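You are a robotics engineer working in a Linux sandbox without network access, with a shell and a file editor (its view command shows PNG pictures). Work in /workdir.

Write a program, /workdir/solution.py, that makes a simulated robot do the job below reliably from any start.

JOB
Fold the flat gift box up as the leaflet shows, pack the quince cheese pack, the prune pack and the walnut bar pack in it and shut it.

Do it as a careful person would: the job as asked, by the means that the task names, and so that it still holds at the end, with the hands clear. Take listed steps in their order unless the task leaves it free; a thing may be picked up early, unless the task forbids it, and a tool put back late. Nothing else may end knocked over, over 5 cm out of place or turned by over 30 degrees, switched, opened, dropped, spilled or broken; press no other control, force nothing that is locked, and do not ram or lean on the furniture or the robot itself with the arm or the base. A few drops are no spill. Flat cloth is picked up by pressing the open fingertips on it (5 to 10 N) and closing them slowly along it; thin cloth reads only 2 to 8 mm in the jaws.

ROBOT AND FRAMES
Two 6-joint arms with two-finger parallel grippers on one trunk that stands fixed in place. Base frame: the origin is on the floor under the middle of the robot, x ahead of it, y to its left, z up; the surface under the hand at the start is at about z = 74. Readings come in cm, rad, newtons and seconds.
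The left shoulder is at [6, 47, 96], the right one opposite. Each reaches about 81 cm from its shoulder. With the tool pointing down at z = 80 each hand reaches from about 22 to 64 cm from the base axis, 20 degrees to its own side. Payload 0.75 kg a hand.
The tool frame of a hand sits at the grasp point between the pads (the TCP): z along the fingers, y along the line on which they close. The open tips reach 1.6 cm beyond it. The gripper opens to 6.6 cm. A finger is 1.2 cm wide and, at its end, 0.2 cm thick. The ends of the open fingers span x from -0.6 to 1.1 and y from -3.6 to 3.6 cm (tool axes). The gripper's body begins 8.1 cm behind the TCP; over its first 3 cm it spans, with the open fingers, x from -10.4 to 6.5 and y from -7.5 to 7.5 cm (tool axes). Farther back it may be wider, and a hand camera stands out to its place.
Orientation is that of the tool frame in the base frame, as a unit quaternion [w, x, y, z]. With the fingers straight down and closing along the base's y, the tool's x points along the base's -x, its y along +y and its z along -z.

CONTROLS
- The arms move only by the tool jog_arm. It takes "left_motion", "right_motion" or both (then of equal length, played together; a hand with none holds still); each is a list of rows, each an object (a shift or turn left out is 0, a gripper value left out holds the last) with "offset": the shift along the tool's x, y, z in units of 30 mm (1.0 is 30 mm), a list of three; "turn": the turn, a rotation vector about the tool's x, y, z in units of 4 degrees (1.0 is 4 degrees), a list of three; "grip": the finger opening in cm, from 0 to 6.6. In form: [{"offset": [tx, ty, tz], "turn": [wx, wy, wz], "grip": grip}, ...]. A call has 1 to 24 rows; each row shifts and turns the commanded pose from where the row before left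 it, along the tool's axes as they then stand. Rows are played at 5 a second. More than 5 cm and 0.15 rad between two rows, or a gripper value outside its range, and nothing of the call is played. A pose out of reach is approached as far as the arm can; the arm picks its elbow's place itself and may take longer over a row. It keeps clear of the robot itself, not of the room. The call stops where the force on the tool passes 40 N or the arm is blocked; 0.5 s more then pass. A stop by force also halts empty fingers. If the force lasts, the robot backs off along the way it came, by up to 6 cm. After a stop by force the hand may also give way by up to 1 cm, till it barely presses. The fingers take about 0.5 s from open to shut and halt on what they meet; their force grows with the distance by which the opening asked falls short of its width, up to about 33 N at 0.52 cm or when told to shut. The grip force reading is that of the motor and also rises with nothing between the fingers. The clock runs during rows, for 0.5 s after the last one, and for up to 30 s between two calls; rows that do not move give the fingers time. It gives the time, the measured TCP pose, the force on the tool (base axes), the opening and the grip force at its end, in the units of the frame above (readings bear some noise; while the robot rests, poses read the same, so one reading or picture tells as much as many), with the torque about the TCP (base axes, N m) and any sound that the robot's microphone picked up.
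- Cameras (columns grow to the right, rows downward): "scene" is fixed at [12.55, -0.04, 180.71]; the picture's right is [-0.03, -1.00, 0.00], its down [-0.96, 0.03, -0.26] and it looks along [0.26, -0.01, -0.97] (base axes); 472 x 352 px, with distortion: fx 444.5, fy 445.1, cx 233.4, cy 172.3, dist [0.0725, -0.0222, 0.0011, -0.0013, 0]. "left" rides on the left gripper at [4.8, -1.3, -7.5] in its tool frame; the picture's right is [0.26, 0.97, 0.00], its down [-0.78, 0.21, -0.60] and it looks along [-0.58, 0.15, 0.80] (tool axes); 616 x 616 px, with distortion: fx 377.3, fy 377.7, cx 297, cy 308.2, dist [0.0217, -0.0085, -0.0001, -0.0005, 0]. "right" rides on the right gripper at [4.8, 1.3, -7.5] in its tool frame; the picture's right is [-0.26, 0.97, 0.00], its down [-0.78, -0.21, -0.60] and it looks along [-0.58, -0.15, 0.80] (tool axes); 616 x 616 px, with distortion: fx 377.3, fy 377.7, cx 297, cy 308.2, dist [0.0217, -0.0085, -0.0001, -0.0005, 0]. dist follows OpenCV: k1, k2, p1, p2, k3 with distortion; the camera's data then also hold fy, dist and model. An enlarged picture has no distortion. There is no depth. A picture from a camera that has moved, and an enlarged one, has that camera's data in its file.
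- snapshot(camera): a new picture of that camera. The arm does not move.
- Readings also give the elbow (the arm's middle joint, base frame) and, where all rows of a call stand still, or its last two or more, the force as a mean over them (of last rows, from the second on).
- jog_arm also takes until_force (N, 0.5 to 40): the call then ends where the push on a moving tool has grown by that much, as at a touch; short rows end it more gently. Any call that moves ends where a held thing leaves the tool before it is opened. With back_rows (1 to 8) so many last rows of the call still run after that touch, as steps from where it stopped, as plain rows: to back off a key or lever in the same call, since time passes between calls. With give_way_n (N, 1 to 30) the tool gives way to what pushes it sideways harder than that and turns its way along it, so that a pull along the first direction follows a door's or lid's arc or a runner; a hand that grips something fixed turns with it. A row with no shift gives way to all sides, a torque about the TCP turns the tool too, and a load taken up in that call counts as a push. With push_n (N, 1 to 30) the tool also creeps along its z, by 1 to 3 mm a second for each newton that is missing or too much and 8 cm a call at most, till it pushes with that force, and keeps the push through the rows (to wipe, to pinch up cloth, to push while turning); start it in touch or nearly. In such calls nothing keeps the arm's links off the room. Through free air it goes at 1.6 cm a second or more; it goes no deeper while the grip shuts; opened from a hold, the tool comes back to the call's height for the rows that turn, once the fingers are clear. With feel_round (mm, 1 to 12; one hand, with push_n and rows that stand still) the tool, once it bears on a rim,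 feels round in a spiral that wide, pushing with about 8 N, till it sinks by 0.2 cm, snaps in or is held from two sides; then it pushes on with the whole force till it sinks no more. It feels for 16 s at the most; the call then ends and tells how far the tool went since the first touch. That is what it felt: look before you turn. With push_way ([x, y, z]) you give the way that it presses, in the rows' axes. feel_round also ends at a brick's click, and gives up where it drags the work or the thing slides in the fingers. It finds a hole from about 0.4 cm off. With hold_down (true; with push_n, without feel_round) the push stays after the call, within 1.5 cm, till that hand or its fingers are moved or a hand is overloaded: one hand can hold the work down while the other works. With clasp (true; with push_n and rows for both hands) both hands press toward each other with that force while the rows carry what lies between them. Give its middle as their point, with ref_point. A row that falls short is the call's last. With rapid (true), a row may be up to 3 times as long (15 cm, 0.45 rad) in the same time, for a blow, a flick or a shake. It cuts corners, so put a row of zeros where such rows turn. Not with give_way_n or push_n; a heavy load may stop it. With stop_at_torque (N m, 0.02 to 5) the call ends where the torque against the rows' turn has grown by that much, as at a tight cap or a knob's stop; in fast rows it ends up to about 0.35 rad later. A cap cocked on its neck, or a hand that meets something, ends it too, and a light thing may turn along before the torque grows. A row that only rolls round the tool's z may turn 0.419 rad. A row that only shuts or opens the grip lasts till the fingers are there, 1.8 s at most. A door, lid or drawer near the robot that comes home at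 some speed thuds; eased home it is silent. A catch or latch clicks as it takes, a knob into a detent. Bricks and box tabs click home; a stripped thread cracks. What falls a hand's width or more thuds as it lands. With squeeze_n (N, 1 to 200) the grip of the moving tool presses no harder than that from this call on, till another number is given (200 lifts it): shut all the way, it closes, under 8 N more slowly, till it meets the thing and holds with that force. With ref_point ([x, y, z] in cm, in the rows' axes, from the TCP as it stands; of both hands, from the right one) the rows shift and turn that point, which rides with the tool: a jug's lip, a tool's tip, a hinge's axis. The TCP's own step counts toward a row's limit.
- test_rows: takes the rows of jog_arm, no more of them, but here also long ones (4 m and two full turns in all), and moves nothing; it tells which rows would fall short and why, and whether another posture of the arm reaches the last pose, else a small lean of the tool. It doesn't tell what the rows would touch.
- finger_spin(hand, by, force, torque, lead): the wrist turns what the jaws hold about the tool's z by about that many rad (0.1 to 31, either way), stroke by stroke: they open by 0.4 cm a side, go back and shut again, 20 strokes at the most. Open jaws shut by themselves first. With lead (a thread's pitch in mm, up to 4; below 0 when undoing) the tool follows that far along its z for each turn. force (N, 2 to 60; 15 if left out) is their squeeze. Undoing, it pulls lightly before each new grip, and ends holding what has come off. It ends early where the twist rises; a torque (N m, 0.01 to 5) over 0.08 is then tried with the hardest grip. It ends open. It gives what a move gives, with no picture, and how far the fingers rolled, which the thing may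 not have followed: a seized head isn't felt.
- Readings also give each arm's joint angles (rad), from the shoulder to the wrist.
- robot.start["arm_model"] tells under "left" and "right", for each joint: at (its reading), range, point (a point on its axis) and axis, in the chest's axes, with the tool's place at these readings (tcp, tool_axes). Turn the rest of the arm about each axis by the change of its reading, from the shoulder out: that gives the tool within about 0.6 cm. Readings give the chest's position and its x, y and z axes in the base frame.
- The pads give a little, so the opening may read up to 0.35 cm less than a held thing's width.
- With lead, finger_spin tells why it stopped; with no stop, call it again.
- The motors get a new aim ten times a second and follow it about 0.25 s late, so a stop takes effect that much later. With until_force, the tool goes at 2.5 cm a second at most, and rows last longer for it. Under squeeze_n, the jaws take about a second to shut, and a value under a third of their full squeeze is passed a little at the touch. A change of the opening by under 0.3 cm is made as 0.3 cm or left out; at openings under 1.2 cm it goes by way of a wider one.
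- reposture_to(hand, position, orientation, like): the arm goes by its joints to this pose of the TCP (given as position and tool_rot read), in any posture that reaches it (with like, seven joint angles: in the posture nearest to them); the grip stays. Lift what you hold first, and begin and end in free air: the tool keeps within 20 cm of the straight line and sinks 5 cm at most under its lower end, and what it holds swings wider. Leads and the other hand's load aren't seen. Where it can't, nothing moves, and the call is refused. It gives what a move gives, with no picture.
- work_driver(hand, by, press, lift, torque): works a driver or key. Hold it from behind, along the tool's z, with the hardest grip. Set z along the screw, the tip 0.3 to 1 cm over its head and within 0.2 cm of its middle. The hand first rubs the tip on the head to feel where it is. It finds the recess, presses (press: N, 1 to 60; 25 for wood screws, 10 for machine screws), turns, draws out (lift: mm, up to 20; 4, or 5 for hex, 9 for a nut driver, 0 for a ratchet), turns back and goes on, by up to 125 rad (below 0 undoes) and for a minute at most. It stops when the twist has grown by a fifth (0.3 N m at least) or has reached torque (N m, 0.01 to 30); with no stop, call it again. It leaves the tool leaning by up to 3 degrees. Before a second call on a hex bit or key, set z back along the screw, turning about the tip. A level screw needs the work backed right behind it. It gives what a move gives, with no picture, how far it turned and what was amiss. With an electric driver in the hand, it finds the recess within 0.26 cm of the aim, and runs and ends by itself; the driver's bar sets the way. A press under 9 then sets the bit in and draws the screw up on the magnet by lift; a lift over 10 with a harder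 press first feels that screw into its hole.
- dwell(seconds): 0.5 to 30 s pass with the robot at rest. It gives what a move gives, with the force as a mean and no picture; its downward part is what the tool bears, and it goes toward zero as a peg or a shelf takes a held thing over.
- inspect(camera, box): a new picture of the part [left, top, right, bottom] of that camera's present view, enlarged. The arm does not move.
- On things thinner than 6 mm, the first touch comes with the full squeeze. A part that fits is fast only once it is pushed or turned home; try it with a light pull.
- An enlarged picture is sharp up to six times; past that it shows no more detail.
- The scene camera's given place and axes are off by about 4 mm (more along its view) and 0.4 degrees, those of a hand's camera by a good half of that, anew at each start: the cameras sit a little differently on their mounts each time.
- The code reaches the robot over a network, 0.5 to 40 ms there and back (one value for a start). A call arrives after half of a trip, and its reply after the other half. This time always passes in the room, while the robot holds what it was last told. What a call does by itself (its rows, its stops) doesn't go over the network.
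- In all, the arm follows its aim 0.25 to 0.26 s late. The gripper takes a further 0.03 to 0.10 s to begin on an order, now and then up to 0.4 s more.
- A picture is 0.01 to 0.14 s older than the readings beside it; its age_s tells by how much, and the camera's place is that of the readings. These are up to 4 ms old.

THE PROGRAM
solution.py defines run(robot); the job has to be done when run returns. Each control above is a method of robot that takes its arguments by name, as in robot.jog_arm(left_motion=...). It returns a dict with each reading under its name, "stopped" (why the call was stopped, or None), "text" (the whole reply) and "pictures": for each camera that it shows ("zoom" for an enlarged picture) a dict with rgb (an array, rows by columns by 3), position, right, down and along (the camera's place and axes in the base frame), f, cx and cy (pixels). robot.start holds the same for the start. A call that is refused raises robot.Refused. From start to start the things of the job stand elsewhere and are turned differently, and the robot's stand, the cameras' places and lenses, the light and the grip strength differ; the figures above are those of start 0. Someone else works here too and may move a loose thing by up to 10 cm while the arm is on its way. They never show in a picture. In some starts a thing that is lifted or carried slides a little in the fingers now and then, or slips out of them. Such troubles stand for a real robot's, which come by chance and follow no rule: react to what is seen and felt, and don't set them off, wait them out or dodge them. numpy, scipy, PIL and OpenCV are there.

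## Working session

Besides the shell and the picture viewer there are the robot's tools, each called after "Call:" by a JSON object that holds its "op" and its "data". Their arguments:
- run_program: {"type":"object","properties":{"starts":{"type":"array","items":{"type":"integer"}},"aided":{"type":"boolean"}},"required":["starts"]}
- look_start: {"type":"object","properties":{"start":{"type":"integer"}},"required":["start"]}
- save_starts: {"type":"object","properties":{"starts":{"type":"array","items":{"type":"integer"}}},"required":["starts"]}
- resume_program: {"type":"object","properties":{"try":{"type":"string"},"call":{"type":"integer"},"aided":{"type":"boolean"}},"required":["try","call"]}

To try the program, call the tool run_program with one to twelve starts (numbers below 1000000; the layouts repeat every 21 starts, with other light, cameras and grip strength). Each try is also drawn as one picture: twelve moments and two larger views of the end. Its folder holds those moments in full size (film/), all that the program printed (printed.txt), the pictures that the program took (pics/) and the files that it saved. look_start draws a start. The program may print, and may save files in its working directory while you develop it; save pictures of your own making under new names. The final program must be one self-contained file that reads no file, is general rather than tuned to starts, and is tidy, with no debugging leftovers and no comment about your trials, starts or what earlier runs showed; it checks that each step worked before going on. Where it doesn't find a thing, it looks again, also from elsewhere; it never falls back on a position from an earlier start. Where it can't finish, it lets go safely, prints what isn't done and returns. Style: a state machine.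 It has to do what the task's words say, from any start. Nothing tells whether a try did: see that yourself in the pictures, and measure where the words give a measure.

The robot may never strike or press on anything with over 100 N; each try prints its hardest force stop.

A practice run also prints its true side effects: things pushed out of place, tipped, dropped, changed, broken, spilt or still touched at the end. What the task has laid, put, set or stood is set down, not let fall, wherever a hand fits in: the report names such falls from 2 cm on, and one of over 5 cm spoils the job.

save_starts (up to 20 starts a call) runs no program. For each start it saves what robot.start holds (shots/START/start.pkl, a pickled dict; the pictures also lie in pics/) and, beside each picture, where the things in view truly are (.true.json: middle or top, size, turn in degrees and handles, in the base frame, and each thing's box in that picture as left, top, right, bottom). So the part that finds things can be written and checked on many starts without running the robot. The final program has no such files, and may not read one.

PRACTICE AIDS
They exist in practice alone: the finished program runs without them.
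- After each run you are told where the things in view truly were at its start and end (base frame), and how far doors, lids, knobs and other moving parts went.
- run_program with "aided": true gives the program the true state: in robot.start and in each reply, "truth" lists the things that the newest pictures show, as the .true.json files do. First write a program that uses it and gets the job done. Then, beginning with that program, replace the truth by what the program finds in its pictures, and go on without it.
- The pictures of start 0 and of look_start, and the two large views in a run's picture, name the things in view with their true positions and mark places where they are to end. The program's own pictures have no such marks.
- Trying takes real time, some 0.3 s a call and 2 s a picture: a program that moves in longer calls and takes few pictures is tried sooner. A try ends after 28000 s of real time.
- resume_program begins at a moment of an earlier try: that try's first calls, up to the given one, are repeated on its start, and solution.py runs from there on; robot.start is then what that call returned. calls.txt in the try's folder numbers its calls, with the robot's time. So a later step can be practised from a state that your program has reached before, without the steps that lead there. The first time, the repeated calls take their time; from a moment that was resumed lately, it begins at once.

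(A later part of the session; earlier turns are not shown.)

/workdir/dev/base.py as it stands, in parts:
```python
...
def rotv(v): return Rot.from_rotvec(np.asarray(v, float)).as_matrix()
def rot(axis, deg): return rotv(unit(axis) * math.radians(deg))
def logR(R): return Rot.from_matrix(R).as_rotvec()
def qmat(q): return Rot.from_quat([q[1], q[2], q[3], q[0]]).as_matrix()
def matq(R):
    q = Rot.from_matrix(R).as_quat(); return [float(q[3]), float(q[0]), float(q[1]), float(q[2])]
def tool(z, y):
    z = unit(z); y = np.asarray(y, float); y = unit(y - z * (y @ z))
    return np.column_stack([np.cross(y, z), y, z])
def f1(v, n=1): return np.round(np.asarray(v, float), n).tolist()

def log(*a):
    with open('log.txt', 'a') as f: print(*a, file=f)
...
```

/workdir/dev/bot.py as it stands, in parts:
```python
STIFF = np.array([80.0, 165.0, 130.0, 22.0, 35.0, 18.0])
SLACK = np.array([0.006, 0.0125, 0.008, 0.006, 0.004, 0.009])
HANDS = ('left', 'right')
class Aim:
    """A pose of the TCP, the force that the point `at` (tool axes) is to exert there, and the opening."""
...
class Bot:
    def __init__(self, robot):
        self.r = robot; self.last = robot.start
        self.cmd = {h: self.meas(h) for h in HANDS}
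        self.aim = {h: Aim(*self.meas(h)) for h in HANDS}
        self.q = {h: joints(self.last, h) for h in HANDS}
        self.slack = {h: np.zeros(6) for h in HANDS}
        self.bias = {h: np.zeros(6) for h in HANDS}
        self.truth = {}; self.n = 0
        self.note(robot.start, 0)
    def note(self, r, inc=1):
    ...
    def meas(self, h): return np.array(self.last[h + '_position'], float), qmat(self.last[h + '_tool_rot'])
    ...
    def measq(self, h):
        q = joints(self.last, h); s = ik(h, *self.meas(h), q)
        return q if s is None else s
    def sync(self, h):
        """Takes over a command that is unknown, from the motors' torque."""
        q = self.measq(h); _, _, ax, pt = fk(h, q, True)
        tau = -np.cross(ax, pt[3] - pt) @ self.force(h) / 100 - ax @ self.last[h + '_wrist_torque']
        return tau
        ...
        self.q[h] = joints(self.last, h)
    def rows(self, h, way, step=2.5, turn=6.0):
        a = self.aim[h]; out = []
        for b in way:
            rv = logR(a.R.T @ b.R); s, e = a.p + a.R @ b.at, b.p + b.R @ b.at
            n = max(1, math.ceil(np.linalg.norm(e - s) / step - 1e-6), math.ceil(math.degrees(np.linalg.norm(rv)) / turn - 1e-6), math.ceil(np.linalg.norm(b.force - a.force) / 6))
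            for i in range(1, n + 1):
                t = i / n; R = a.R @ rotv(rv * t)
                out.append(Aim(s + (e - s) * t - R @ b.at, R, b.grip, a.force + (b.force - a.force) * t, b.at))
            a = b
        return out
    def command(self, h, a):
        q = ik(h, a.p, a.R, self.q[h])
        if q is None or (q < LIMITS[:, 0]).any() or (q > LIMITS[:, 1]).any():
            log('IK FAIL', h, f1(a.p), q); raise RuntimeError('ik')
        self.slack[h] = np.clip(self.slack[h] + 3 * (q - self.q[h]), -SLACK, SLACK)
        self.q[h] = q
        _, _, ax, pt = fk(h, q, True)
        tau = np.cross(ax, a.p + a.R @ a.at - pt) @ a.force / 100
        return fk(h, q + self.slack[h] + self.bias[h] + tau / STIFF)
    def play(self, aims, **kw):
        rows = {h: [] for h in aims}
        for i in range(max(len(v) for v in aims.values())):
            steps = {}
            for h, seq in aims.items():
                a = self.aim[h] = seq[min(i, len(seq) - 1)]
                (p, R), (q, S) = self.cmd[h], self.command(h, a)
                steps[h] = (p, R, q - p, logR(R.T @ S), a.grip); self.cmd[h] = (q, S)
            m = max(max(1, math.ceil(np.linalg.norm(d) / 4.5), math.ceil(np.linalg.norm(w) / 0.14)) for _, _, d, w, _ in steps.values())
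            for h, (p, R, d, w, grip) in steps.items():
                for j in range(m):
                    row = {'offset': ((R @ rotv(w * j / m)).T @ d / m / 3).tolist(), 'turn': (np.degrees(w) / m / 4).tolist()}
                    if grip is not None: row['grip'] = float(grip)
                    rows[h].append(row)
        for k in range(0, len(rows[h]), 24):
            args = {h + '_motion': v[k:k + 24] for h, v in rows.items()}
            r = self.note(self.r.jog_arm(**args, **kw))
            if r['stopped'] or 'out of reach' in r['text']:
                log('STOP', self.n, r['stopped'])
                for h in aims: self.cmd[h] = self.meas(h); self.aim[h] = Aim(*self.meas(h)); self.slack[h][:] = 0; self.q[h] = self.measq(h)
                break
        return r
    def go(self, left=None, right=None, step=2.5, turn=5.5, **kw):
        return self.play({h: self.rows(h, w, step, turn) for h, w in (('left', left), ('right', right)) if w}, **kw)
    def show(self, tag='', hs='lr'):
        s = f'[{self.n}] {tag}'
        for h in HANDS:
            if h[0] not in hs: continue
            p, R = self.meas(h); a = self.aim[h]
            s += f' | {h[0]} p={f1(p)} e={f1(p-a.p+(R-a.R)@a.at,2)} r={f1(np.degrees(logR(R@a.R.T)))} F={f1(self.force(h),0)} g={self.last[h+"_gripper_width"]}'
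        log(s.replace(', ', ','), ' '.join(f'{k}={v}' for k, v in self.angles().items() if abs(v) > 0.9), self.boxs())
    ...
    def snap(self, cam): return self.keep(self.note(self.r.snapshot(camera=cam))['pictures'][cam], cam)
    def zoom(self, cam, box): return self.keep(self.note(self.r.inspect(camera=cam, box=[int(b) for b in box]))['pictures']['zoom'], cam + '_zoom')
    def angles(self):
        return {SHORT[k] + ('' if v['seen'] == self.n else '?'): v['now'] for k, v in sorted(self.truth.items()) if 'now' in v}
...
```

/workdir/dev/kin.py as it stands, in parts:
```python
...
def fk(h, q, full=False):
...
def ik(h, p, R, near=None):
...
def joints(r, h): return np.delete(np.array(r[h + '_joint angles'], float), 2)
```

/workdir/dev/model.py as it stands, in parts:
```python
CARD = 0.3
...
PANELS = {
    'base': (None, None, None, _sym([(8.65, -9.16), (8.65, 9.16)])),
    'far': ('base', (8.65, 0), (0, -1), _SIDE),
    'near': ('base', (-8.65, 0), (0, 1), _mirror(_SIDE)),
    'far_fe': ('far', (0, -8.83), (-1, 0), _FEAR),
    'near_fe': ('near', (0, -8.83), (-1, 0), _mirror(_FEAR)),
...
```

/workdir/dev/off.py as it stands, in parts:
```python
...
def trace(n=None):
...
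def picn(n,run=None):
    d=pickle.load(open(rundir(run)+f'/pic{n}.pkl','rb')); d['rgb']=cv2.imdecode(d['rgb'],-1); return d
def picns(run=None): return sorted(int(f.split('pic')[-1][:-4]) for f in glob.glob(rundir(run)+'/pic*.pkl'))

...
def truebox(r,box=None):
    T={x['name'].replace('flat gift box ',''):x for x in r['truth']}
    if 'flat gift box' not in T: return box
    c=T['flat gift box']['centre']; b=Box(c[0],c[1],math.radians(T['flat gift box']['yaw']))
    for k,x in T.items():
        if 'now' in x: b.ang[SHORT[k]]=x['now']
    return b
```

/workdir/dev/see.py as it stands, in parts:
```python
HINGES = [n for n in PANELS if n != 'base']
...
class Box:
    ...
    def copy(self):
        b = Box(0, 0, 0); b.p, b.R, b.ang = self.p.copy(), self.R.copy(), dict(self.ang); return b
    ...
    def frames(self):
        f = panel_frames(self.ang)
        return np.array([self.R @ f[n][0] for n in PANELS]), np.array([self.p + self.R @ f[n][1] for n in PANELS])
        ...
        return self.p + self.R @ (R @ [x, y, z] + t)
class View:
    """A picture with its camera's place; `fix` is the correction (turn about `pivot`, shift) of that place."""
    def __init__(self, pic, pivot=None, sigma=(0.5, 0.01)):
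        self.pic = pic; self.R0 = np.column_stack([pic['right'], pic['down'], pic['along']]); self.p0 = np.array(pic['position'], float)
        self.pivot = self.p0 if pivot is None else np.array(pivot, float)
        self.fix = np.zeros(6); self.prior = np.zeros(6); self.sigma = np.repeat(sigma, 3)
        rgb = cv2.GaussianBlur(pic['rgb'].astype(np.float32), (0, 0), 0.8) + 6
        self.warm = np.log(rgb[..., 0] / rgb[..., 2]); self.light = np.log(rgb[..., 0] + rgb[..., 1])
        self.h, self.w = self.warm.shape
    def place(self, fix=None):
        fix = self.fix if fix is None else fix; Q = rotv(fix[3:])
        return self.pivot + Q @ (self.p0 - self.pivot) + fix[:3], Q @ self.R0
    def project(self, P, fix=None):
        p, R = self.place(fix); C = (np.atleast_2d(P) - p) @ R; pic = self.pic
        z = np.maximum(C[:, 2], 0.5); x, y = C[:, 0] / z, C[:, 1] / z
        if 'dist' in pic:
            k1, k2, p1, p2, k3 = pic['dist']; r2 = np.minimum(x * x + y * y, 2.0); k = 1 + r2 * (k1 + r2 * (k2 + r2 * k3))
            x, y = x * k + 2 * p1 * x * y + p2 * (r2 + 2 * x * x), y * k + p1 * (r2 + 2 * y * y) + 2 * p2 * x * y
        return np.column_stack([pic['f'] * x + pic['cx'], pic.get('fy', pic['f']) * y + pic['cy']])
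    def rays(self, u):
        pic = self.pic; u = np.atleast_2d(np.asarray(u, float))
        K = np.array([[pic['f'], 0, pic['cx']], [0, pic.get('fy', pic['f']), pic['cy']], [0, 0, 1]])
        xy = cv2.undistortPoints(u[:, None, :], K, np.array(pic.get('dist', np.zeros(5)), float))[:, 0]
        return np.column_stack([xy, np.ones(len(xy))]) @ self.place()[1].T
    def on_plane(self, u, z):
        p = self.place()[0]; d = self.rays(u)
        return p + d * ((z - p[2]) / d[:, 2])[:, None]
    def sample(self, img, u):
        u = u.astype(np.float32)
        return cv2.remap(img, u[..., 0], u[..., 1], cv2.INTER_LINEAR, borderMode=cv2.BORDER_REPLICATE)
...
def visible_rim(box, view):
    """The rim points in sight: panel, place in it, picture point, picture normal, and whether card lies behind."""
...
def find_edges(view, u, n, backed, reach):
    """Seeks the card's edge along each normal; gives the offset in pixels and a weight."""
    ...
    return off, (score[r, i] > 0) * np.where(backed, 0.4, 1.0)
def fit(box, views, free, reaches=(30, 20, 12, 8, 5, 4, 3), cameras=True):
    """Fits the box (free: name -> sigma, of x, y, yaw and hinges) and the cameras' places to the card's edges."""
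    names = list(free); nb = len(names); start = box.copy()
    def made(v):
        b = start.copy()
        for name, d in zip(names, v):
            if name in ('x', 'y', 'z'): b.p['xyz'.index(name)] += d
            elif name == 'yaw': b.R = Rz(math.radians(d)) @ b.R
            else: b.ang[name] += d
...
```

```bash
cd /workdir/dev; cat > /tmp/t2.py <<'E'
exec(open('/workdir/dev/off.py').read())
np.set_printoptions(linewidth=200,suppress=True)
for run in ('009_start5','009_start0','009_start18'):
    T={t[0]:t for t in trace(run)}; h='right'
    for n in picns(run)[1:]:
        _,cmd,r,aim=T[n]; p=np.array(r[h+'_position']); R=qmat(r[h+'_tool_rot']); q=ik(h,p,R,joints(r,h)); d=ik(h,aim[h][0],aim[h][1],q); c=ik(h,*cmd[h],q)
        _,_,ax,pt=fk(h,q,True); g=np.cross(ax,pt[3]+R[:,2]*10-pt)@[0,0,-1]/100
        tau=-np.cross(ax,pt[3]-pt)@r[h+'_force']/100-ax@r[h+'_wrist_torque']
        print(n,'q-des',np.round((q-d)*1000),'ff',np.round((c-d)*1000),'g',f1(g[1:5],2),'tau',f1(tau,1),f1(p-aim[h][0],2))
E
python3 /tmp/t2.py
```

```text
5 q-des [-0. 15. 10.  9.  1. -6.] ff [ 6. 12. -8.  6. -4. -9.] g [0.43, 0.3, -0.0, 0.05] tau [0.3, 1.5, -1.2, -0.0, -0.1, -0.0] [-0.31, -0.28, -1.1]
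8 q-des [ 0. 25.  6.  3.  8.  0.] ff [ 6. 12. -8. -6.  4.  9.] g [0.58, 0.3, 0.04, 0.0] tau [0.0, 1.6, -0.5, -0.1, 0.0, 0.1] [-0.19, -0.34, -1.67]
11 q-des [-0. 24. 15. -3.  1.  6.] ff [ -6. -13.   8.   6.  -4.   9.] g [0.6, 0.33, -0.05, 0.02] tau [-0.1, -2.9, -0.5, 0.2, 0.1, 0.2] [-0.24, -0.39, -2.13]
13 q-des [-1. 24. 16. -2. -3.  2.] ff [ -6. -12.   8.  -6.   4.   9.] g [0.57, 0.32, -0.03, 0.02] tau [-0.6, -3.1, 0.6, -0.0, 0.1, 0.1] [-0.17, -0.33, -1.95]
16 q-des [ 1. 23. 10. -6. -3. -5.] ff [-6. 12. -8. -6.  4. -9.] g [0.56, 0.28, -0.02, -0.02] tau [-0.1, 1.3, -0.2, -0.0, 0.1, -0.1] [-0.2, -0.28, -1.52]
18 q-des [-1. 21.  5.  2.  2. -8.] ff [  6. -12.   8.  -6.  -4.  -9.] g [0.47, 0.29, 0.02, 0.02] tau [0.6, -2.5, 0.9, -0.2, -0.1, -0.2] [-0.14, -0.37, -1.27]
6 q-des [  1.  16.  14.  -3.  -2. -11.] ff [ 6. 12. -8.  6. -4. -9.] g [0.53, 0.29, -0.06, -0.01] tau [0.6, 1.6, -1.4, 0.1, -0.1, -0.1] [-0.33, -0.28, -1.35]
8 q-des [ 1. 15.  6. -7.  8.  2.] ff [  6. -13.   8.  -6.  -4.  -9.] g [0.43, 0.3, -0.0, 0.05] tau [0.2, -2.2, 1.0, -0.1, -0.2, -0.1] [-0.25, -0.31, -1.02]
11 q-des [ 2. 25.  5. -0.  4.  3.] ff [ 6. 12. -8. -6.  4.  9.] g [0.58, 0.3, 0.04, 0.0] tau [0.5, 0.8, -0.2, -0.1, -0.1, 0.1] [-0.2, -0.23, -1.62]
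14 q-des [-1. 25. 15.  2. -1.  3.] ff [ -6. -13.   8.   6.  -4.   9.] g [0.6, 0.33, -0.05, 0.02] tau [-0.2, -4.1, 0.1, 0.1, -0.1, 0.2] [-0.21, -0.33, -2.13]
17 q-des [ 1. 33. -8. -3.  6.  3.] ff [-6. 12. -8. -6.  4. -9.] g [0.56, 0.28, -0.02, -0.02] tau [-0.4, 1.3, -0.4, -0.1, 0.1, -0.1] [-0.16, -0.17, -1.54]
20 q-des [ 3. 26. 17.  3. -6.  0.] ff [  6. -12.   8.   6.  -4.   9.] g [0.58, 0.33, -0.03, 0.03] tau [-0.3, -3.3, 0.7, 0.1, -0.1, 0.1] [-0.36, -0.23, -2.16]
22 q-des [ 2. 23. 13. -0.  0. -0.] ff [ 6. 12.  8. -6.  4. -9.] g [0.57, 0.31, -0.0, 0.01] tau [-0.1, 1.6, 1.1, -0.1, 0.1, -0.1] [-0.4, -0.44, -1.74]
6 q-des [ 0. 22.  5. -4.  3. -3.] ff [ 6. 12. -8.  6. -4. -9.] g [0.53, 0.29, -0.06, -0.01] tau [0.2, 1.7, -0.9, 0.1, -0.2, -0.1] [-0.24, -0.23, -1.41]
8 q-des [ 2. 18.  9. -5.  0.  0.] ff [  6. -13.   8.  -6.  -4.  -9.] g [0.43, 0.3, -0.0, 0.05] tau [0.4, -2.5, 0.9, -0.2, -0.2, -0.2] [-0.27, -0.28, -1.18]
11 q-des [ 1. 25.  3.  2.  5.  1.] ff [ 6. 12. -8. -6.  4.  9.] g [0.58, 0.3, 0.04, 0.0] tau [0.2, 1.7, -0.5, -0.1, 0.1, 0.1] [-0.18, -0.22, -1.57]
14 q-des [-2. 29. 14.  0. -4. -2.] ff [ -6. -13.   8.   6.  -4.   9.] g [0.6, 0.33, -0.05, 0.02] tau [-0.6, -3.1, 0.1, 0.2, -0.1, 0.2] [-0.11, -0.35, -2.31]
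17 q-des [-1. 25.  4. -3. -2.  0.] ff [-6. 12. -8. -6.  4. -9.] g [0.56, 0.28, -0.02, -0.02] tau [-0.2, 1.5, -0.1, -0.1, 0.1, -0.2] [-0.12, -0.25, -1.46]
19 q-des [ 1. 21.  8.  2. -1.  0.] ff [  6. -12.   8.  -6.  -4.  -9.] g [0.47, 0.29, 0.02, 0.02] tau [0.5, -3.0, 0.5, -0.2, -0.1, -0.2] [-0.26, -0.36, -1.35]
```

View /tmp/a.png

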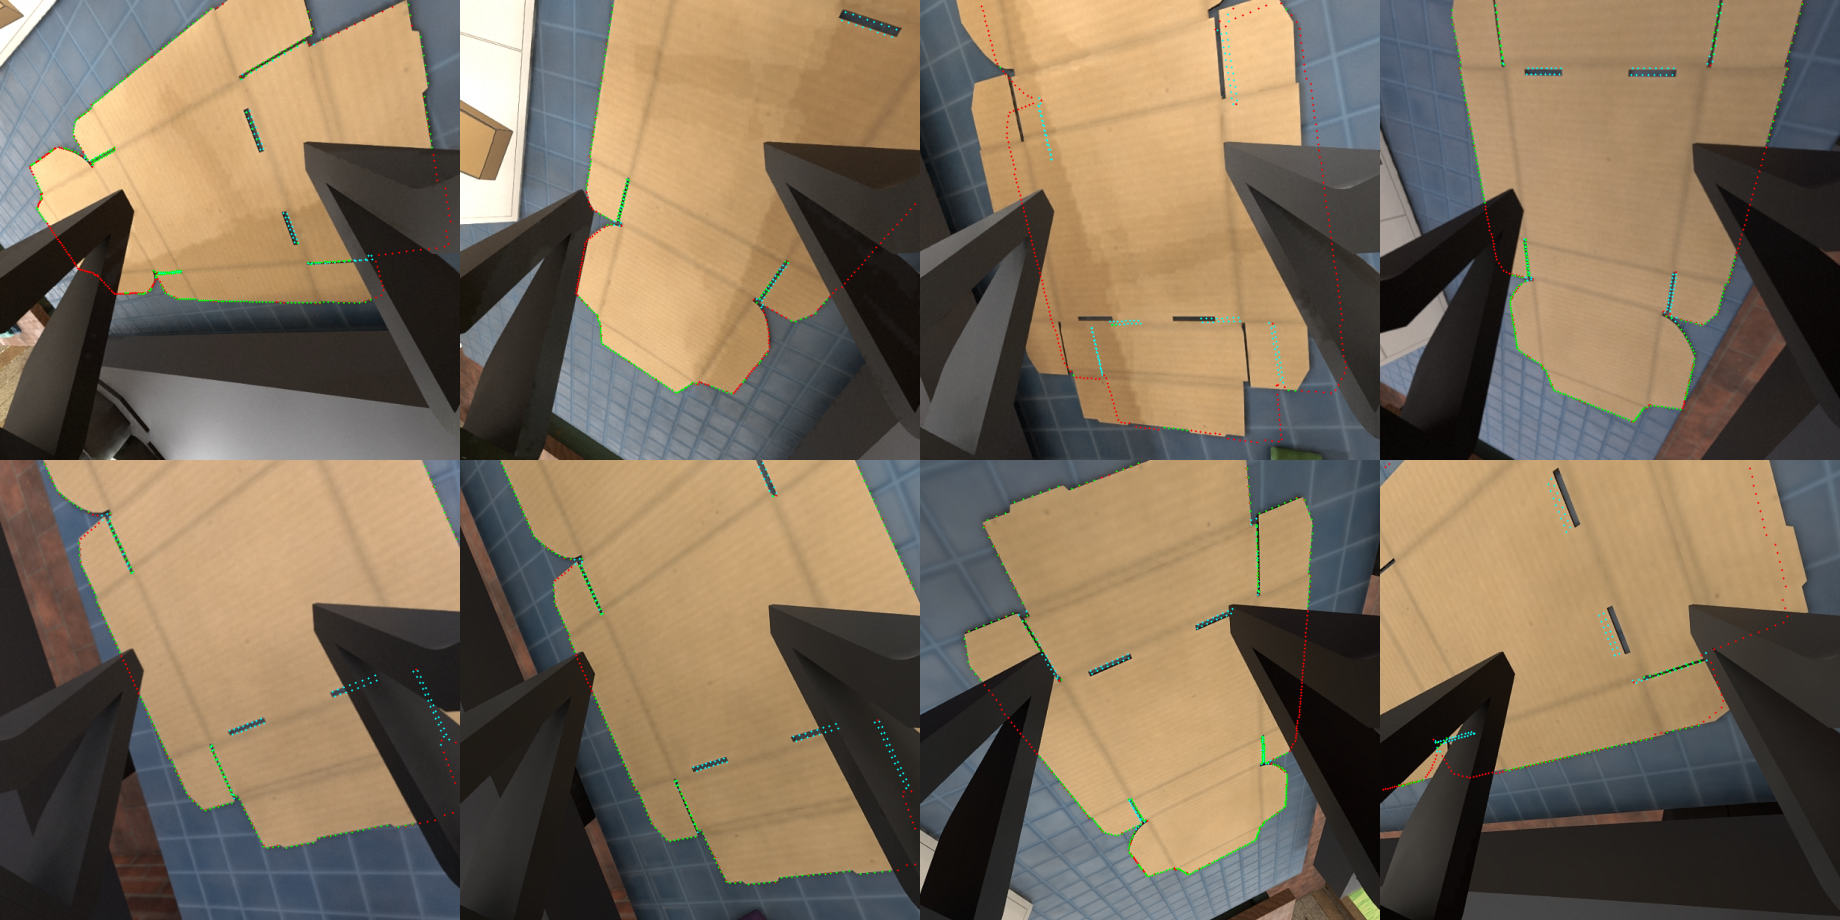

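```bash
cd /workdir/dev; python3 - <<'E'
s=open('see.py').read()
i=s.index('class View:'); j=s.index('    def rays(self')
s=s[:i]+'''class View:
    """A picture with its camera's place (p, R), which the estimate keeps up to date."""
    def __init__(self, pic, cam, q=None, tool=None):
        self.pic, self.cam, self.q, self.tool = pic, cam, q, tool
        self.R0 = Rot.from_matrix(np.column_stack([pic['right'], pic['down'], pic['along']])).as_matrix(); self.p0 = np.array(pic['position'], float)
        self.p, self.R = self.p0, self.R0
        rgb = cv2.GaussianBlur(pic['rgb'].astype(np.float32), (0, 0), 0.8) + 6
        self.warm = np.log(rgb[..., 0] / rgb[..., 2]); self.light = np.log(rgb[..., 0] + rgb[..., 1])
        self.h, self.w = self.warm.shape
    def place(self): return self.p, self.R
    def project(self, P):
        C = (np.atleast_2d(P) - self.p) @ self.R; pic = self.pic
        z = np.maximum(C[:, 2], 0.5); x, y = C[:, 0] / z, C[:, 1] / z
        if 'dist' in pic:
            k1, k2, p1, p2, k3 = pic['dist']; r2 = np.minimum(x * x + y * y, 2.0); k = 1 + r2 * (k1 + r2 * (k2 + r2 * k3))
            x, y = x * k + 2 * p1 * x * y + p2 * (r2 + 2 * x * x), y * k + p1 * (r2 + 2 * y * y) + 2 * p2 * x * y
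        return np.column_stack([pic['f'] * x + pic['cx'], pic.get('fy', pic['f']) * y + pic['cy']])
'''+s[j:]
s=s[:s.index('def fit(box')]
s+='''PLACE, ANGLES, SCENE = slice(0, 3), slice(3, 17), slice(17, 23)
OFFSET = {'left': slice(23, 29), 'right': slice(41, 47)}
MOUNT = {'left': slice(29, 35), 'right': slice(47, 53)}
LOCAL = {'left': slice(35, 41), 'right': slice(53, 59)}
LOCAL_SD = np.repeat([0.12, 0.004], 3)
BELOW = {n: [k for k, m in enumerate(PANELS) if n in (m, PANELS[m][0], PANELS[m][0] and PANELS[PANELS[m][0]][0], PANELS[m][0] and PANELS[PANELS[m][0]][0] and PANELS[PANELS[PANELS[m][0]][0]][0])] for n in HINGES}
class Estimate:
    """The box's place and folds, with the errors of the arms' readings and of the cameras' places: mean x, covariance C."""
    def __init__(self, table=74.0):
        self.x = np.zeros(59); sd = np.zeros(59); self.table = table
        sd[PLACE] = 3, 3, 0.1; sd[ANGLES] = 0.2; sd[SCENE] = 0.4, 0.4, 0.6, 0.007, 0.007, 0.007
        for h in OFFSET:
            sd[OFFSET[h]] = 0.012, 0.015, 0.025, 0.05, 0.04, 0.06; sd[MOUNT[h]] = np.repeat([0.2, 0.004], 3); sd[LOCAL[h]] = LOCAL_SD
        self.C = np.diag(sd ** 2); self.seen_at = {}
    def box(self, x=None):
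        x = self.x if x is None else x
        b = Box(*x[PLACE], self.table + CARD / 2); b.ang = dict(zip(HINGES, x[ANGLES])); return b
    def index(self, name): return 3 + HINGES.index(name)
    def reset(self, i, value, sd):
        if value is not None: self.x[i] = value
        self.C[i, :] = self.C[:, i] = 0; self.C[i, i] = sd ** 2
    def expect(self, sd=5.0, **angles):
        for name, a in angles.items(): self.reset(self.index(name), a, sd)
    def loosen(self, cm, deg):
        self.C[PLACE, PLACE] += np.diag([cm, cm, math.radians(deg)]) ** 2
    def sd(self, name): return math.sqrt(self.C[self.index(name), self.index(name)])
    def kept(self, h, q):
        if h not in self.seen_at: return 0.0
        return math.exp(-np.sum(((q - self.seen_at[h]) / [0.3, 0.3, 0.5, 0.7, 0.7, 1.0]) ** 2))
    def true_pose(self, h, q, x=None, kept=None):
        x = self.x if x is None else x; e = x[LOCAL[h]] * (self.kept(h, q) if kept is None else kept)
        p, R = fk(h, q + x[OFFSET[h]])
        return p + e[:3], rotv(e[3:]) @ R
    def camera(self, view, x):
        if view.cam == 'scene': return view.p0 + x[SCENE][:3], rotv(x[SCENE][3:]) @ view.R0
        p, R = self.true_pose(view.cam, view.q, x, 1.0); m = x[MOUNT[view.cam]]; p0, R0 = view.tool
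        return p + R @ (R0.T @ (view.p0 - p0) + m[:3]), R @ rotv(m[3:]) @ R0.T @ view.R0
    def admit(self, view):
        h = view.cam
        if h != 'scene':
            k = self.kept(h, view.q); s = LOCAL[h]; self.seen_at[h] = view.q
            self.x[s] *= k; self.C[s, :] *= k; self.C[:, s] *= k; self.C[s, s] += np.diag(LOCAL_SD ** 2) * (1 - k * k + 0.01)
        view.p, view.R = self.camera(view, self.x)
        return view
    def slopes(self, view, x, box, k, W, n):
        """How far each rim point W of panel k moves along its picture normal n for each unknown."""
        u = view.project(W)
        g = np.column_stack([((view.project(W + 0.01 * e) - u) * n).sum(1) / 0.01 for e in np.eye(3)])
        J = np.zeros((len(W), len(x))); J[:, :2] = g[:, :2]; J[:, 2] = np.cross(W - box.p, g)[:, 2]
        Rs, ts = box.frames()
        for j, name in enumerate(HINGES):
            _, pt, ax, _ = PANELS[name]; m = np.isin(k, BELOW[name])
            J[m, 3 + j] = np.cross(W[m] - Rs[j + 1] @ [*pt, 0] - ts[j + 1], g[m]) @ (Rs[j + 1] @ [*ax, 0]) * math.pi / 180
        G = -np.column_stack([g, np.cross(W - view.p, g)])
        h = view.cam
        for i in np.r_[SCENE] if h == 'scene' else np.r_[OFFSET[h], MOUNT[h], LOCAL[h]]:
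            y = x.copy(); y[i] += 1e-4; p, R = self.camera(view, y)
            J[:, i] = G @ np.r_[p - view.p, logR(R @ view.R.T)] / 1e-4
        return J
    def fit(self, views, reaches=(20, 12, 8, 5, 4, 3), x=None):
        """Fits everything to the card's edges in these views; gives mean, covariance and the share of the rim that matched."""
        x = (self.x if x is None else x).copy(); info = np.linalg.inv(self.C)
        for reach in reaches:
            box = self.box(x); found = []
            for w in views:
                w.p, w.R = self.camera(w, x)
                k, L, u, n, backed = visible_rim(box, w)
                if len(k) == 0: continue
                r = max(3, int(reach * (0.5 if w.cam == 'scene' and 'dist' in w.pic else 1)))
                off, wt = find_edges(w, u, n, backed, r)
                found.append((w, k, L, u + n * off[:, None], n, wt * (~backed | (reach <= 12)), backed, r))
            for inner in range(3):
                box = self.box(x); Rs, ts = box.frames(); H = info.copy(); g = info @ (self.x - x); good = total = 0
                for w, k, L, target, n, wt, backed, r in found:
                    w.p, w.R = self.camera(w, x); W = np.einsum('nij,nj->ni', Rs[k], L) + ts[k]
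                    miss = ((w.project(W) - target) * n).sum(1); J = self.slopes(w, x, box, k, W, n)
                    weight = wt / (1 + (miss / max(1.0, r / (2 + 2 * inner))) ** 2) ** 2 / (3 * max(1, r / 6)) ** 2
                    H += J.T @ (J * weight[:, None]); g -= J.T @ (weight * miss); w.match = (k, target, miss, wt, backed)
                    good += (wt * (np.abs(miss) < 1.5)).sum(); total += (1 - 0.6 * backed).sum()
                x += np.linalg.solve(H, g)
        for w in views: w.p, w.R = self.camera(w, x)
        C = np.linalg.inv(H)
        return x, (C + C.T) / 2, good / max(total, 1), good
'''
open('see.py','w').write(s)
s=open('off.py').read()
s+='''
def mkview(n,T,run=None):
    p=picn(n,run); h=p['cam'].split('_')[0]; r=T[n][2]
    if h=='scene': return View(p,h)
    tl=(np.array(r[h+'_position']),qmat(r[h+'_tool_rot'])); q=ik(h,*tl,joints(r,h))
    return View(p,h,q,tl)
'''
open('off.py','w').write(s)
E
cat > /tmp/t.py <<'E'
exec(open('/workdir/dev/off.py').read())
import time
np.set_printoptions(linewidth=200,suppress=True)
for run in ('009_start5','009_start0','009_start18'):
    T={t[0]:t for t in trace(run)}; box=truebox(T[0][2]); E=Estimate(); E.x[:3]=*box.p[:2],box.yaw
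    for i,n in enumerate(picns(run)):
        t0=time.time(); w=E.admit(mkview(n,T,run)); h=w.cam
        pre=E.true_pose(h,w.q) if i else None
        E.x,E.C,share,good=E.fit([w],(70,50,30,20,12,8,5,3) if i==1 else (20,12,8,5,4,3))
        if i:
            post=E.true_pose(h,w.q); rel=post[0]-pre[0]
            print(n,'share %.2f %d'%(share,good),'jump',f1(rel,2),f1(np.degrees(logR(post[1]@pre[1].T))),'loc',f1(E.x[LOCAL[h]][:3],2),f1(np.degrees(E.x[LOCAL[h]][3:])),'boxerr',f1(E.x[:2]-box.p[:2],2),'%.1fs'%(time.time()-t0))
    print(run,np.round(E.x[OFFSET['right']]*1000),f1(E.x[MOUNT['right']][:3],2),f1(np.degrees(E.x[MOUNT['right']][3:]),2), f1(np.sqrt(np.diag(E.C))[MOUNT['right']][:3],2))
E
python3 /tmp/t.py
```

```text
5 share 0.56 211 jump [-0.29, -0.79, -0.56] [-4.7, -3.1, 6.5] loc [-0.02, -0.0, 0.0] [-0.0, -0.0, 0.0] boxerr [-0.12, -0.99] 0.2s
8 share 0.56 139 jump [-0.1, 0.24, 0.18] [0.6, -1.3, -1.0] loc [-0.04, 0.02, 0.0] [0.1, 0.0, -0.1] boxerr [-0.03, -0.83] 0.1s
11 share 0.55 153 jump [0.19, -0.03, -0.22] [-0.1, -0.3, -0.4] loc [0.01, -0.02, -0.02] [-0.1, -0.0, -0.1] boxerr [0.1, -0.75] 0.1s
13 share 0.61 121 jump [-0.01, 0.06, -0.02] [0.1, -0.0, -0.1] loc [0.03, 0.01, -0.0] [0.0, -0.0, -0.1] boxerr [0.06, -0.74] 0.1s
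16 share 0.57 198 jump [-0.11, 0.1, 0.02] [-0.3, -0.1, -0.2] loc [-0.03, 0.07, -0.0] [-0.1, -0.0, -0.1] boxerr [-0.01, -0.8] 0.2s
18 share 0.57 119 jump [-0.02, -0.02, 0.08] [0.1, -0.0, -0.0] loc [0.01, -0.04, 0.06] [0.0, -0.0, 0.0] boxerr [-0.04, -0.76] 0.1s
009_start5 [ 18.   3.   7. -90.  14. -44.] [-0.08, 0.18, -0.15] [-0.21, -0.04, -0.03] [0.09, 0.08, 0.13]
6 share 0.53 134 jump [-0.53, -0.68, -0.4] [-1.2, -1.2, 4.1] loc [-0.01, -0.0, 0.0] [-0.0, -0.0, 0.0] boxerr [-0.34, -0.39] 0.2s
8 share 0.75 269 jump [-0.03, 0.25, 0.15] [0.4, -0.1, -0.1] loc [-0.0, -0.0, 0.03] [0.0, 0.0, 0.0] boxerr [-0.3, -0.24] 0.1s
11 share 0.74 234 jump [-0.08, 0.07, -0.02] [0.0, 0.0, -0.0] loc [-0.05, 0.01, 0.03] [-0.0, 0.1, 0.0] boxerr [-0.26, -0.18] 0.1s
14 share 0.71 141 jump [0.02, -0.01, 0.06] [0.0, -0.0, -0.0] loc [0.02, 0.0, 0.05] [0.0, -0.0, -0.0] boxerr [-0.28, -0.21] 0.1s
17 share 0.74 288 jump [-0.04, 0.06, -0.01] [-0.1, -0.1, -0.1] loc [0.01, 0.02, -0.01] [-0.1, -0.0, -0.0] boxerr [-0.34, -0.2] 0.1s
20 share 0.59 150 jump [-0.06, -0.0, 0.01] [0.0, 0.1, 0.0] loc [-0.04, -0.01, 0.01] [-0.0, 0.1, 0.0] boxerr [-0.35, -0.18] 0.1s
22 share 0.56 80 jump [-0.02, 0.04, 0.02] [0.1, -0.0, -0.0] loc [-0.02, 0.02, 0.02] [0.1, 0.0, 0.0] boxerr [-0.36, -0.17] 0.1s
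009_start0 [ 10.   1.  -1. -34.  25. -38.] [0.01, -0.05, -0.12] [-0.02, 0.09, -0.0] [0.08, 0.07, 0.13]
6 share 0.44 103 jump [0.4, 0.28, -0.22] [-0.4, 1.1, -4.0] loc [-0.01, 0.0, -0.0] [-0.0, -0.0, -0.0] boxerr [0.28, 1.53] 0.2s
8 share 0.66 233 jump [-0.07, 0.38, 0.02] [0.0, 0.2, -0.3] loc [-0.01, 0.06, -0.07] [-0.0, 0.0, 0.0] boxerr [0.14, 0.52] 0.1s
11 share 0.74 205 jump [0.05, -0.05, 0.17] [-0.1, -0.2, -0.2] loc [0.02, 0.05, 0.03] [-0.0, -0.0, -0.0] boxerr [0.07, 0.25] 0.1s
14 share 0.75 169 jump [0.03, 0.05, -0.06] [0.0, -0.1, -0.1] loc [0.02, 0.04, -0.03] [0.0, -0.0, -0.0] boxerr [0.05, 0.16] 0.1s
17 share 0.73 273 jump [-0.05, 0.07, 0.08] [0.1, -0.0, -0.0] loc [-0.06, 0.1, 0.02] [0.1, -0.0, -0.1] boxerr [0.07, 0.07] 0.1s
19 share 0.53 96 jump [0.07, 0.05, 0.02] [-0.0, -0.1, -0.1] loc [0.03, 0.02, 0.01] [0.0, -0.0, -0.1] boxerr [0.08, 0.06] 0.1s
009_start18 [  6.   2.  -1.  -6. -24.  83.] [-0.07, 0.14, 0.12] [-0.01, -0.09, 0.0] [0.09, 0.08, 0.14]
```

```bash
cd /workdir/dev; python3 - <<'E'
s=open('see.py').read()
s=s.replace("sd[OFFSET[h]] = 0.012, 0.015, 0.025, 0.05, 0.04, 0.06","sd[OFFSET[h]] = 0.012, 0.006, 0.008, 0.055, 0.03, 0.06").replace("LOCAL_SD = np.repeat([0.12, 0.004], 3)","LOCAL_SD = np.repeat([0.08, 0.003], 3)")
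open('see.py','w').write(s)
s=open('bot.py').read()
s=s.replace("        self.truth = {}; self.n = 0\n","        self.truth = {}; self.n = 0; self.est = Estimate()\n")
i=s.index("    def sync(self"); j=s.index("    def rows(self")
s=s[:i]+'''    def offset(self, h): return self.est.x[OFFSET[h]]
    def pose(self, h): return fk(h, self.measq(h) + self.offset(h))
    def adopt(self, h):
        self.cmd[h] = self.meas(h); self.slack[h][:] = 0; self.q[h] = self.measq(h) + self.offset(h); self.aim[h] = Aim(*self.pose(h))
    def reposture(self, h, p, R):
        self.cmd[h] = (np.array(p, float), R); self.slack[h][:] = 0
        self.note(self.r.reposture_to(hand=h, position=[float(v) for v in p], orientation=matq(R)))
        self.q[h] = self.measq(h) + self.offset(h); self.aim[h] = Aim(*self.pose(h))
    def swing(self, h, b):
        a = self.q[h]; q = ik(h, b.p, b.R)
        if q is None: log('IK FAIL', h, f1(b.p)); raise RuntimeError('ik')
        n = int(np.max(np.abs(q - a) / [.05, .05, .06, .1, .1, .13])) + 2
        return [Aim(*fk(h, a + (q - a) * (i + 1) / n), b.grip) for i in range(n)]
    def settle(self, *hands, tol=0.12, tries=3):
        for _ in range(tries):
            off = [h for h in hands if np.linalg.norm(self.miss(h)) > tol]
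            if not off: return
            for h in off:
                d = self.q[h] - self.measq(h) - self.offset(h)
                self.bias[h] += 0.8 * d
                self.slack[h] = np.clip(self.slack[h] + 1.5 * d * (np.abs(d) > 0.0015), -SLACK, SLACK)
            self.play({h: [self.aim[h]] for h in off})
    def miss(self, h):
        p, R = self.pose(h); a = self.aim[h]
        return p - a.p + (R - a.R) @ a.at
    def view(self, cam, box=None):
        pic = self.snap(cam) if box is None else self.zoom(cam, box)
        return self.est.admit(View(pic, cam) if cam == 'scene' else View(pic, cam, self.measq(cam), self.meas(cam)))
    def look(self, *cams, reaches=(20, 12, 8, 5, 4, 3)):
        E = self.est; views = [self.view(c) for c in cams]
        E.x, E.C, share, good = E.fit(views, reaches)
        log(f'[{self.n}] look', cams, '%.2f %d' % (share, good), f1(E.x[:2], 2), round(math.degrees(E.x[2]), 1), {n: round(float(a)) for n, a in E.box().ang.items() if abs(a) > 2})
    def save(self, name):
        import pickle
        with open(f'ck_{name}.pkl', 'wb') as f: pickle.dump({k: (v.__dict__ if k == 'est' else {h: a.__dict__ for h, a in v.items()} if k == 'aim' else v) for k, v in self.__dict__.items() if k not in ('r', 'last')} | {'last': {k: v for k, v in self.last.items() if k != 'pictures'}}, f)
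        log('CHECKPOINT', name, self.n)
    def load(self):
        import pickle, base64
        if 'RESUME' not in globals(): return None
        d = pickle.loads(base64.b64decode(RESUME[1]))
        self.est.__dict__.update(d.pop('est'))
        for h, a in d.pop('aim').items(): self.aim[h].__dict__.update(a)
        self.__dict__.update(d)
        return RESUME[0]
'''+s[j:]
s=s.replace("""        self.r = robot; self.last = robot.start
""","""        self.r = robot; self.last = robot.start
        if 'RESUME' in globals():
            import pickle, base64
            self.last = pickle.loads(base64.b64decode(RESUME[1]))['last']
""")
s=s.replace("""        return fk(h, q + self.slack[h] + self.bias[h] + tau / STIFF)""","""        sag = SAG * (np.cross(ax, a.p - a.R[:, 2] * 10 - pt) @ [0, 0, -0.01])
        return fk(h, q - self.offset(h) + self.slack[h] + self.bias[h] - sag + tau / STIFF)""")
s=s.replace("HANDS =","SAG = np.array([0, 0.042, 0.031, 0.03, 0.06, 0])\nHANDS =")
s=s.replace("SLACK = np.array([0.006, 0.0125, 0.008, 0.006, 0.004, 0.009])","SLACK = np.array([0.006, 0.012, 0.006, 0.006, 0.003, 0.007])")
s=s.replace("for h in aims: self.cmd[h] = self.meas(h); self.aim[h] = Aim(*self.meas(h)); self.slack[h][:] = 0; self.q[h] = self.measq(h)","for h in aims: self.adopt(h)")
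s=s.replace("""            p, R = self.meas(h); a = self.aim[h]
            s += f' | {h[0]} p={f1(p)} e={f1(p-a.p+(R-a.R)@a.at,2)} r={f1(np.degrees(logR(R@a.R.T)))} F""","""            p, R = self.pose(h); a = self.aim[h]; B = self.est.box()
            s += f' | {h[0]} tip={f1((p+R@a.at-B.p+[0,0,.15])@B.R,2)} e={f1(self.miss(h)@B.R,2)} r={f1(np.degrees(np.linalg.norm(logR(R@a.R.T))))} F""")
s=s.replace("        self.slack[h] = np.clip(self.slack[h] + 3 *","        self.bias[h] *= math.exp(-np.abs(q - self.q[h]).max() / 0.6)\n        self.slack[h] = np.clip(self.slack[h] + 3 *")
open('bot.py','w').write(s)
E
cat > mk <<'E'
#!/usr/bin/env python3
import sys,glob,base64,pickle,py_compile,os
os.chdir('/workdir/dev'); a=sys.argv[1:]
src=''.join(open(f).read() for f in ['base.py','kin.py','model.py','see.py','bot.py']+[x for x in a if x.endswith('.py')])
rest=[x for x in a if not x.endswith('.py')]
if rest:
    f=sorted(glob.glob(f'/workdir/runs/{rest[0].zfill(3)}*/ck_{rest[1]}.pkl'))[-1]; raw=open(f,'rb').read()
    src+=f'\nRESUME=({rest[1]!r},{base64.b64encode(raw)!r})\n'; print('resume',f.split('/')[-2],'call',pickle.loads(raw)['n'])
src+='''
_run=run
def run(robot):
    import traceback
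    try: _run(robot)
    except Exception: log(traceback.format_exc()[-900:])
'''
open('../solution.py','w').write(src); py_compile.compile('../solution.py',doraise=True)
E
cat > x.py <<'E'
D=tool([0,0,-1],[0,1,0])
def calib(b):
    t=b.truth['flat gift box']; b.est.x[:3]=t['centre'][0],t['centre'][1],math.radians(t['yaw'])
    b.reposture('left',[30,38,102],D); b.reposture('right',[30,-38,102],D)
    b.look('scene')
    for h,s in (('right',-1),('left',1)):
        for i,(p,z,yaw) in enumerate([([33,8*s,93],[0,-s*.2,-1],-s*70),([34,6*s,88],[.3,-s*.7,-1],s*20),([36,s*3,90],[-.2,-s*.5,-1],-s*170)]):
            b.play({h:b.swing(h,Aim(np.array(p)+[0,4,0],tool(z,rot([0,0,1],yaw)@[0,1,0])))})
            b.look(h,reaches=(70,50,30,20,12,8,5,3) if i==0 else (30,20,12,8,5,3))
        b.play({h:b.swing(h,Aim([32,28*s,98],D))})
    log({h:np.round(b.offset(h)*1000) for h in HANDS})
def P(b,tip,z,y,g,at=(0,0,1.6),F=(0,0,0)):
    B=b.est.box(); R=B.R@tool(z,y)
    return Aim(B.p-[0,0,.15]+B.R@np.array(tip,float)-R@np.array(at,float),R,g,B.R@np.array(F,float),at)
def tand(a): return math.tan(math.radians(a))
def cs(a): return math.cos(math.radians(a)),math.sin(math.radians(a))
E
cat > e3.py <<'E'
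def run(robot):
    b = Bot(robot)
    if not b.load(): calib(b); b.save('cal')
    H=lambda z,F=0:P(b,[0,-4,z],[0.1,.65,-1],[1,0,0],4.0,F=(0,0,-F))
    b.play({'right':b.swing('right',H(12))}); b.show('a','r')
    b.go(right=[H(1.6)]); b.show('b','r'); b.settle('right'); b.show('b','r')
    for F in (3,8,15):
        b.go(right=[H(0.6,F)]); b.show('press','r')
    def L(X,Z,t=15,F=(0,0,0)): return P(b,[X,3,Z],[-tand(t),-.3,-1],[1,0,0],6.6,(0,3.3,1.6),F)
    b.play({'left':b.swing('left',L(14.5,12))})
    b.go(left=[L(14.5,1.5)]); b.show('c','l'); b.settle('left'); b.show('c','l')
    b.look('left')
    def arc(a,N,T=1.0,r=5.07):
        c,s=cs(a)
        return L(8.65+r*c,.2+r*s,F=(-N*c-T*s,0,-N*s+T*c))
    b.go(left=[L(14.5,.2,F=(0,0,-2))]); b.show('down','l')
    b.go(left=[L(13.7,.2,F=(-3,0,-2))],step=.5); b.show('in','l')
    b.go(left=[L(13.7,.2,F=(-7,0,-1))]); b.show('in','l')
    b.snap('left'); b.save('edge')
    for a in (3,6,10,15,20,30,45):
        b.go(left=[arc(a,7)]); b.show('up%d'%a,'l')
    b.snap('left')
    b.go(left=[L(16,3)]); b.show('rel','l')
    b.snap('left'); b.show('','l')
E
./mk x.py e3.py
```

```text
(no output)
```

Call:
{"op": "run_program", "data": {"starts": [5], "aided": true}}

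```text
start 5: the program ran to its end; ended at 71 s after 48 calls; force stops 0; side effects: sweet box is still touched; picture: runs/010_start5/film.png
truly, at the start (base frame, cm): flat gift box middle [33.8, 5.1, 74.1], turned -8.0 degrees; quince cheese pack middle [29.9, -26.1, 75.1], turned -164.0 degrees; flat gift box inside top [33.8, 5.3, 74.3], turned -8.0 degrees; prune pack middle [32.3, -41.4, 75.1], turned -73.0 degrees; walnut bar pack middle [42.2, -21.0, 75.0], turned 80.0 degrees; flat gift box front wall middle [32.1, -6.5, 74.1], turned to -0.0 degrees (shut 90.0, open 0.0); flat gift box wall top middle [31.7, -9.3, 74.1], turned to -0.0 degrees (shut 90.0, open 0.0); flat gift box left front ear middle [21.0, -4.9, 74.1], turned to -0.0 degrees (shut 90.0, open 0.0); flat gift box left side middle [22.6, 6.7, 74.1], turned to 0.0 degrees (shut 90.0, open 0.0); flat gift box inner wall middle [31.3, -12.1, 74.1], turned to 0.0 degrees (shut 90.0, open 0.0); flat gift box right front ear middle [43.2, -8.1, 74.1], turned to -0.0 degrees (shut 90.0, open 0.0); flat gift box right side middle [44.9, 3.6, 74.1], turned to 0.0 degrees (shut 90.0, open 0.0); flat gift box back wall middle [35.4, 16.8, 74.1], turned to -0.0 degrees (shut 90.0, open 0.0); flat gift box left back ear middle [24.3, 18.3, 74.1], turned to 0.0 degrees (shut 90.0, open 0.0); flat gift box right back ear middle [46.5, 15.1, 74.1], turned to 0.0 degrees (shut 90.0, open 0.0); flat gift box lid middle [37.0, 27.9, 74.1], turned to 0.0 degrees (shut 90.0, open 0.0)
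truly, at the end (base frame, cm): flat gift box middle [33.4, 5.4, 74.1], turned -7.0 degrees; quince cheese pack middle [29.9, -26.1, 75.1], turned -164.0 degrees; flat gift box inside top [33.4, 5.6, 74.3], turned -7.0 degrees; prune pack middle [32.3, -41.4, 75.1], turned -73.0 degrees; walnut bar pack middle [42.2, -21.0, 75.0], turned 80.0 degrees; flat gift box front wall middle [32.0, -6.3, 74.2], turned to 0.2 degrees (shut 90.0, open 0.0); flat gift box right side middle [44.5, 4.1, 74.1], turned to 0.0 degrees (shut 90.0, open 0.0); flat gift box wall top middle [31.7, -9.1, 74.2], turned to -0.0 degrees (shut 90.0, open 0.0); flat gift box right back ear middle [45.9, 15.7, 74.2], turned to 0.0 degrees (shut 90.0, open 0.0); flat gift box inner wall middle [31.4, -11.9, 74.2], turned to -0.0 degrees (shut 90.0, open 0.0); flat gift box left side middle [22.3, 6.7, 74.1], turned to 0.0 degrees (shut 90.0, open 0.0); flat gift box left front ear middle [20.9, -5.0, 74.2], turned to 0.0 degrees (shut 90.0, open 0.0); flat gift box right front ear middle [43.1, -7.6, 74.2], turned to 0.0 degrees (shut 90.0, open 0.0); flat gift box back wall middle [34.8, 17.0, 74.1], turned to 0.0 degrees (shut 90.0, open 0.0); box leaflet middle [65.2, 1.7, 87.3], turned -102.0 degrees; flat gift box left back ear middle [23.6, 18.3, 74.2], turned to 0.0 degrees (shut 90.0, open 0.0)
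truly, parts that move: flat gift box front wall turns from 90 (shut) to 0 (open) degrees: -0 at the start, -0 to 0.2 on the way, 0.2 at the end; flat gift box wall top turns from 90 (shut) to 0 (open) degrees: -0 at the start, -0 to -0 on the way, -0 at the end; flat gift box left front ear turns from 90 (shut) to 0 (open) degrees: -0 at the start, -0 to -0 on the way, 0 at the end; flat gift box left side turns from 90 (shut) to 0 (open) degrees: 0 at the start, 0 to 0 on the way, 0 at the end; flat gift box inner wall turns from 90 (shut) to 0 (open) degrees: 0 at the start, 0 to 0 on the way, -0 at the end; flat gift box right front ear turns from 90 (shut) to 0 (open) degrees: -0 at the start, -0 to -0 on the way, 0 at the end; flat gift box right side turns from 90 (shut) to 0 (open) degrees: 0 at the start, 0 to 0.1 on the way, 0 at the end; flat gift box back wall turns from 90 (shut) to 0 (open) degrees: -0 at the start, -0 to 0.1 on the way, 0 at the end
```

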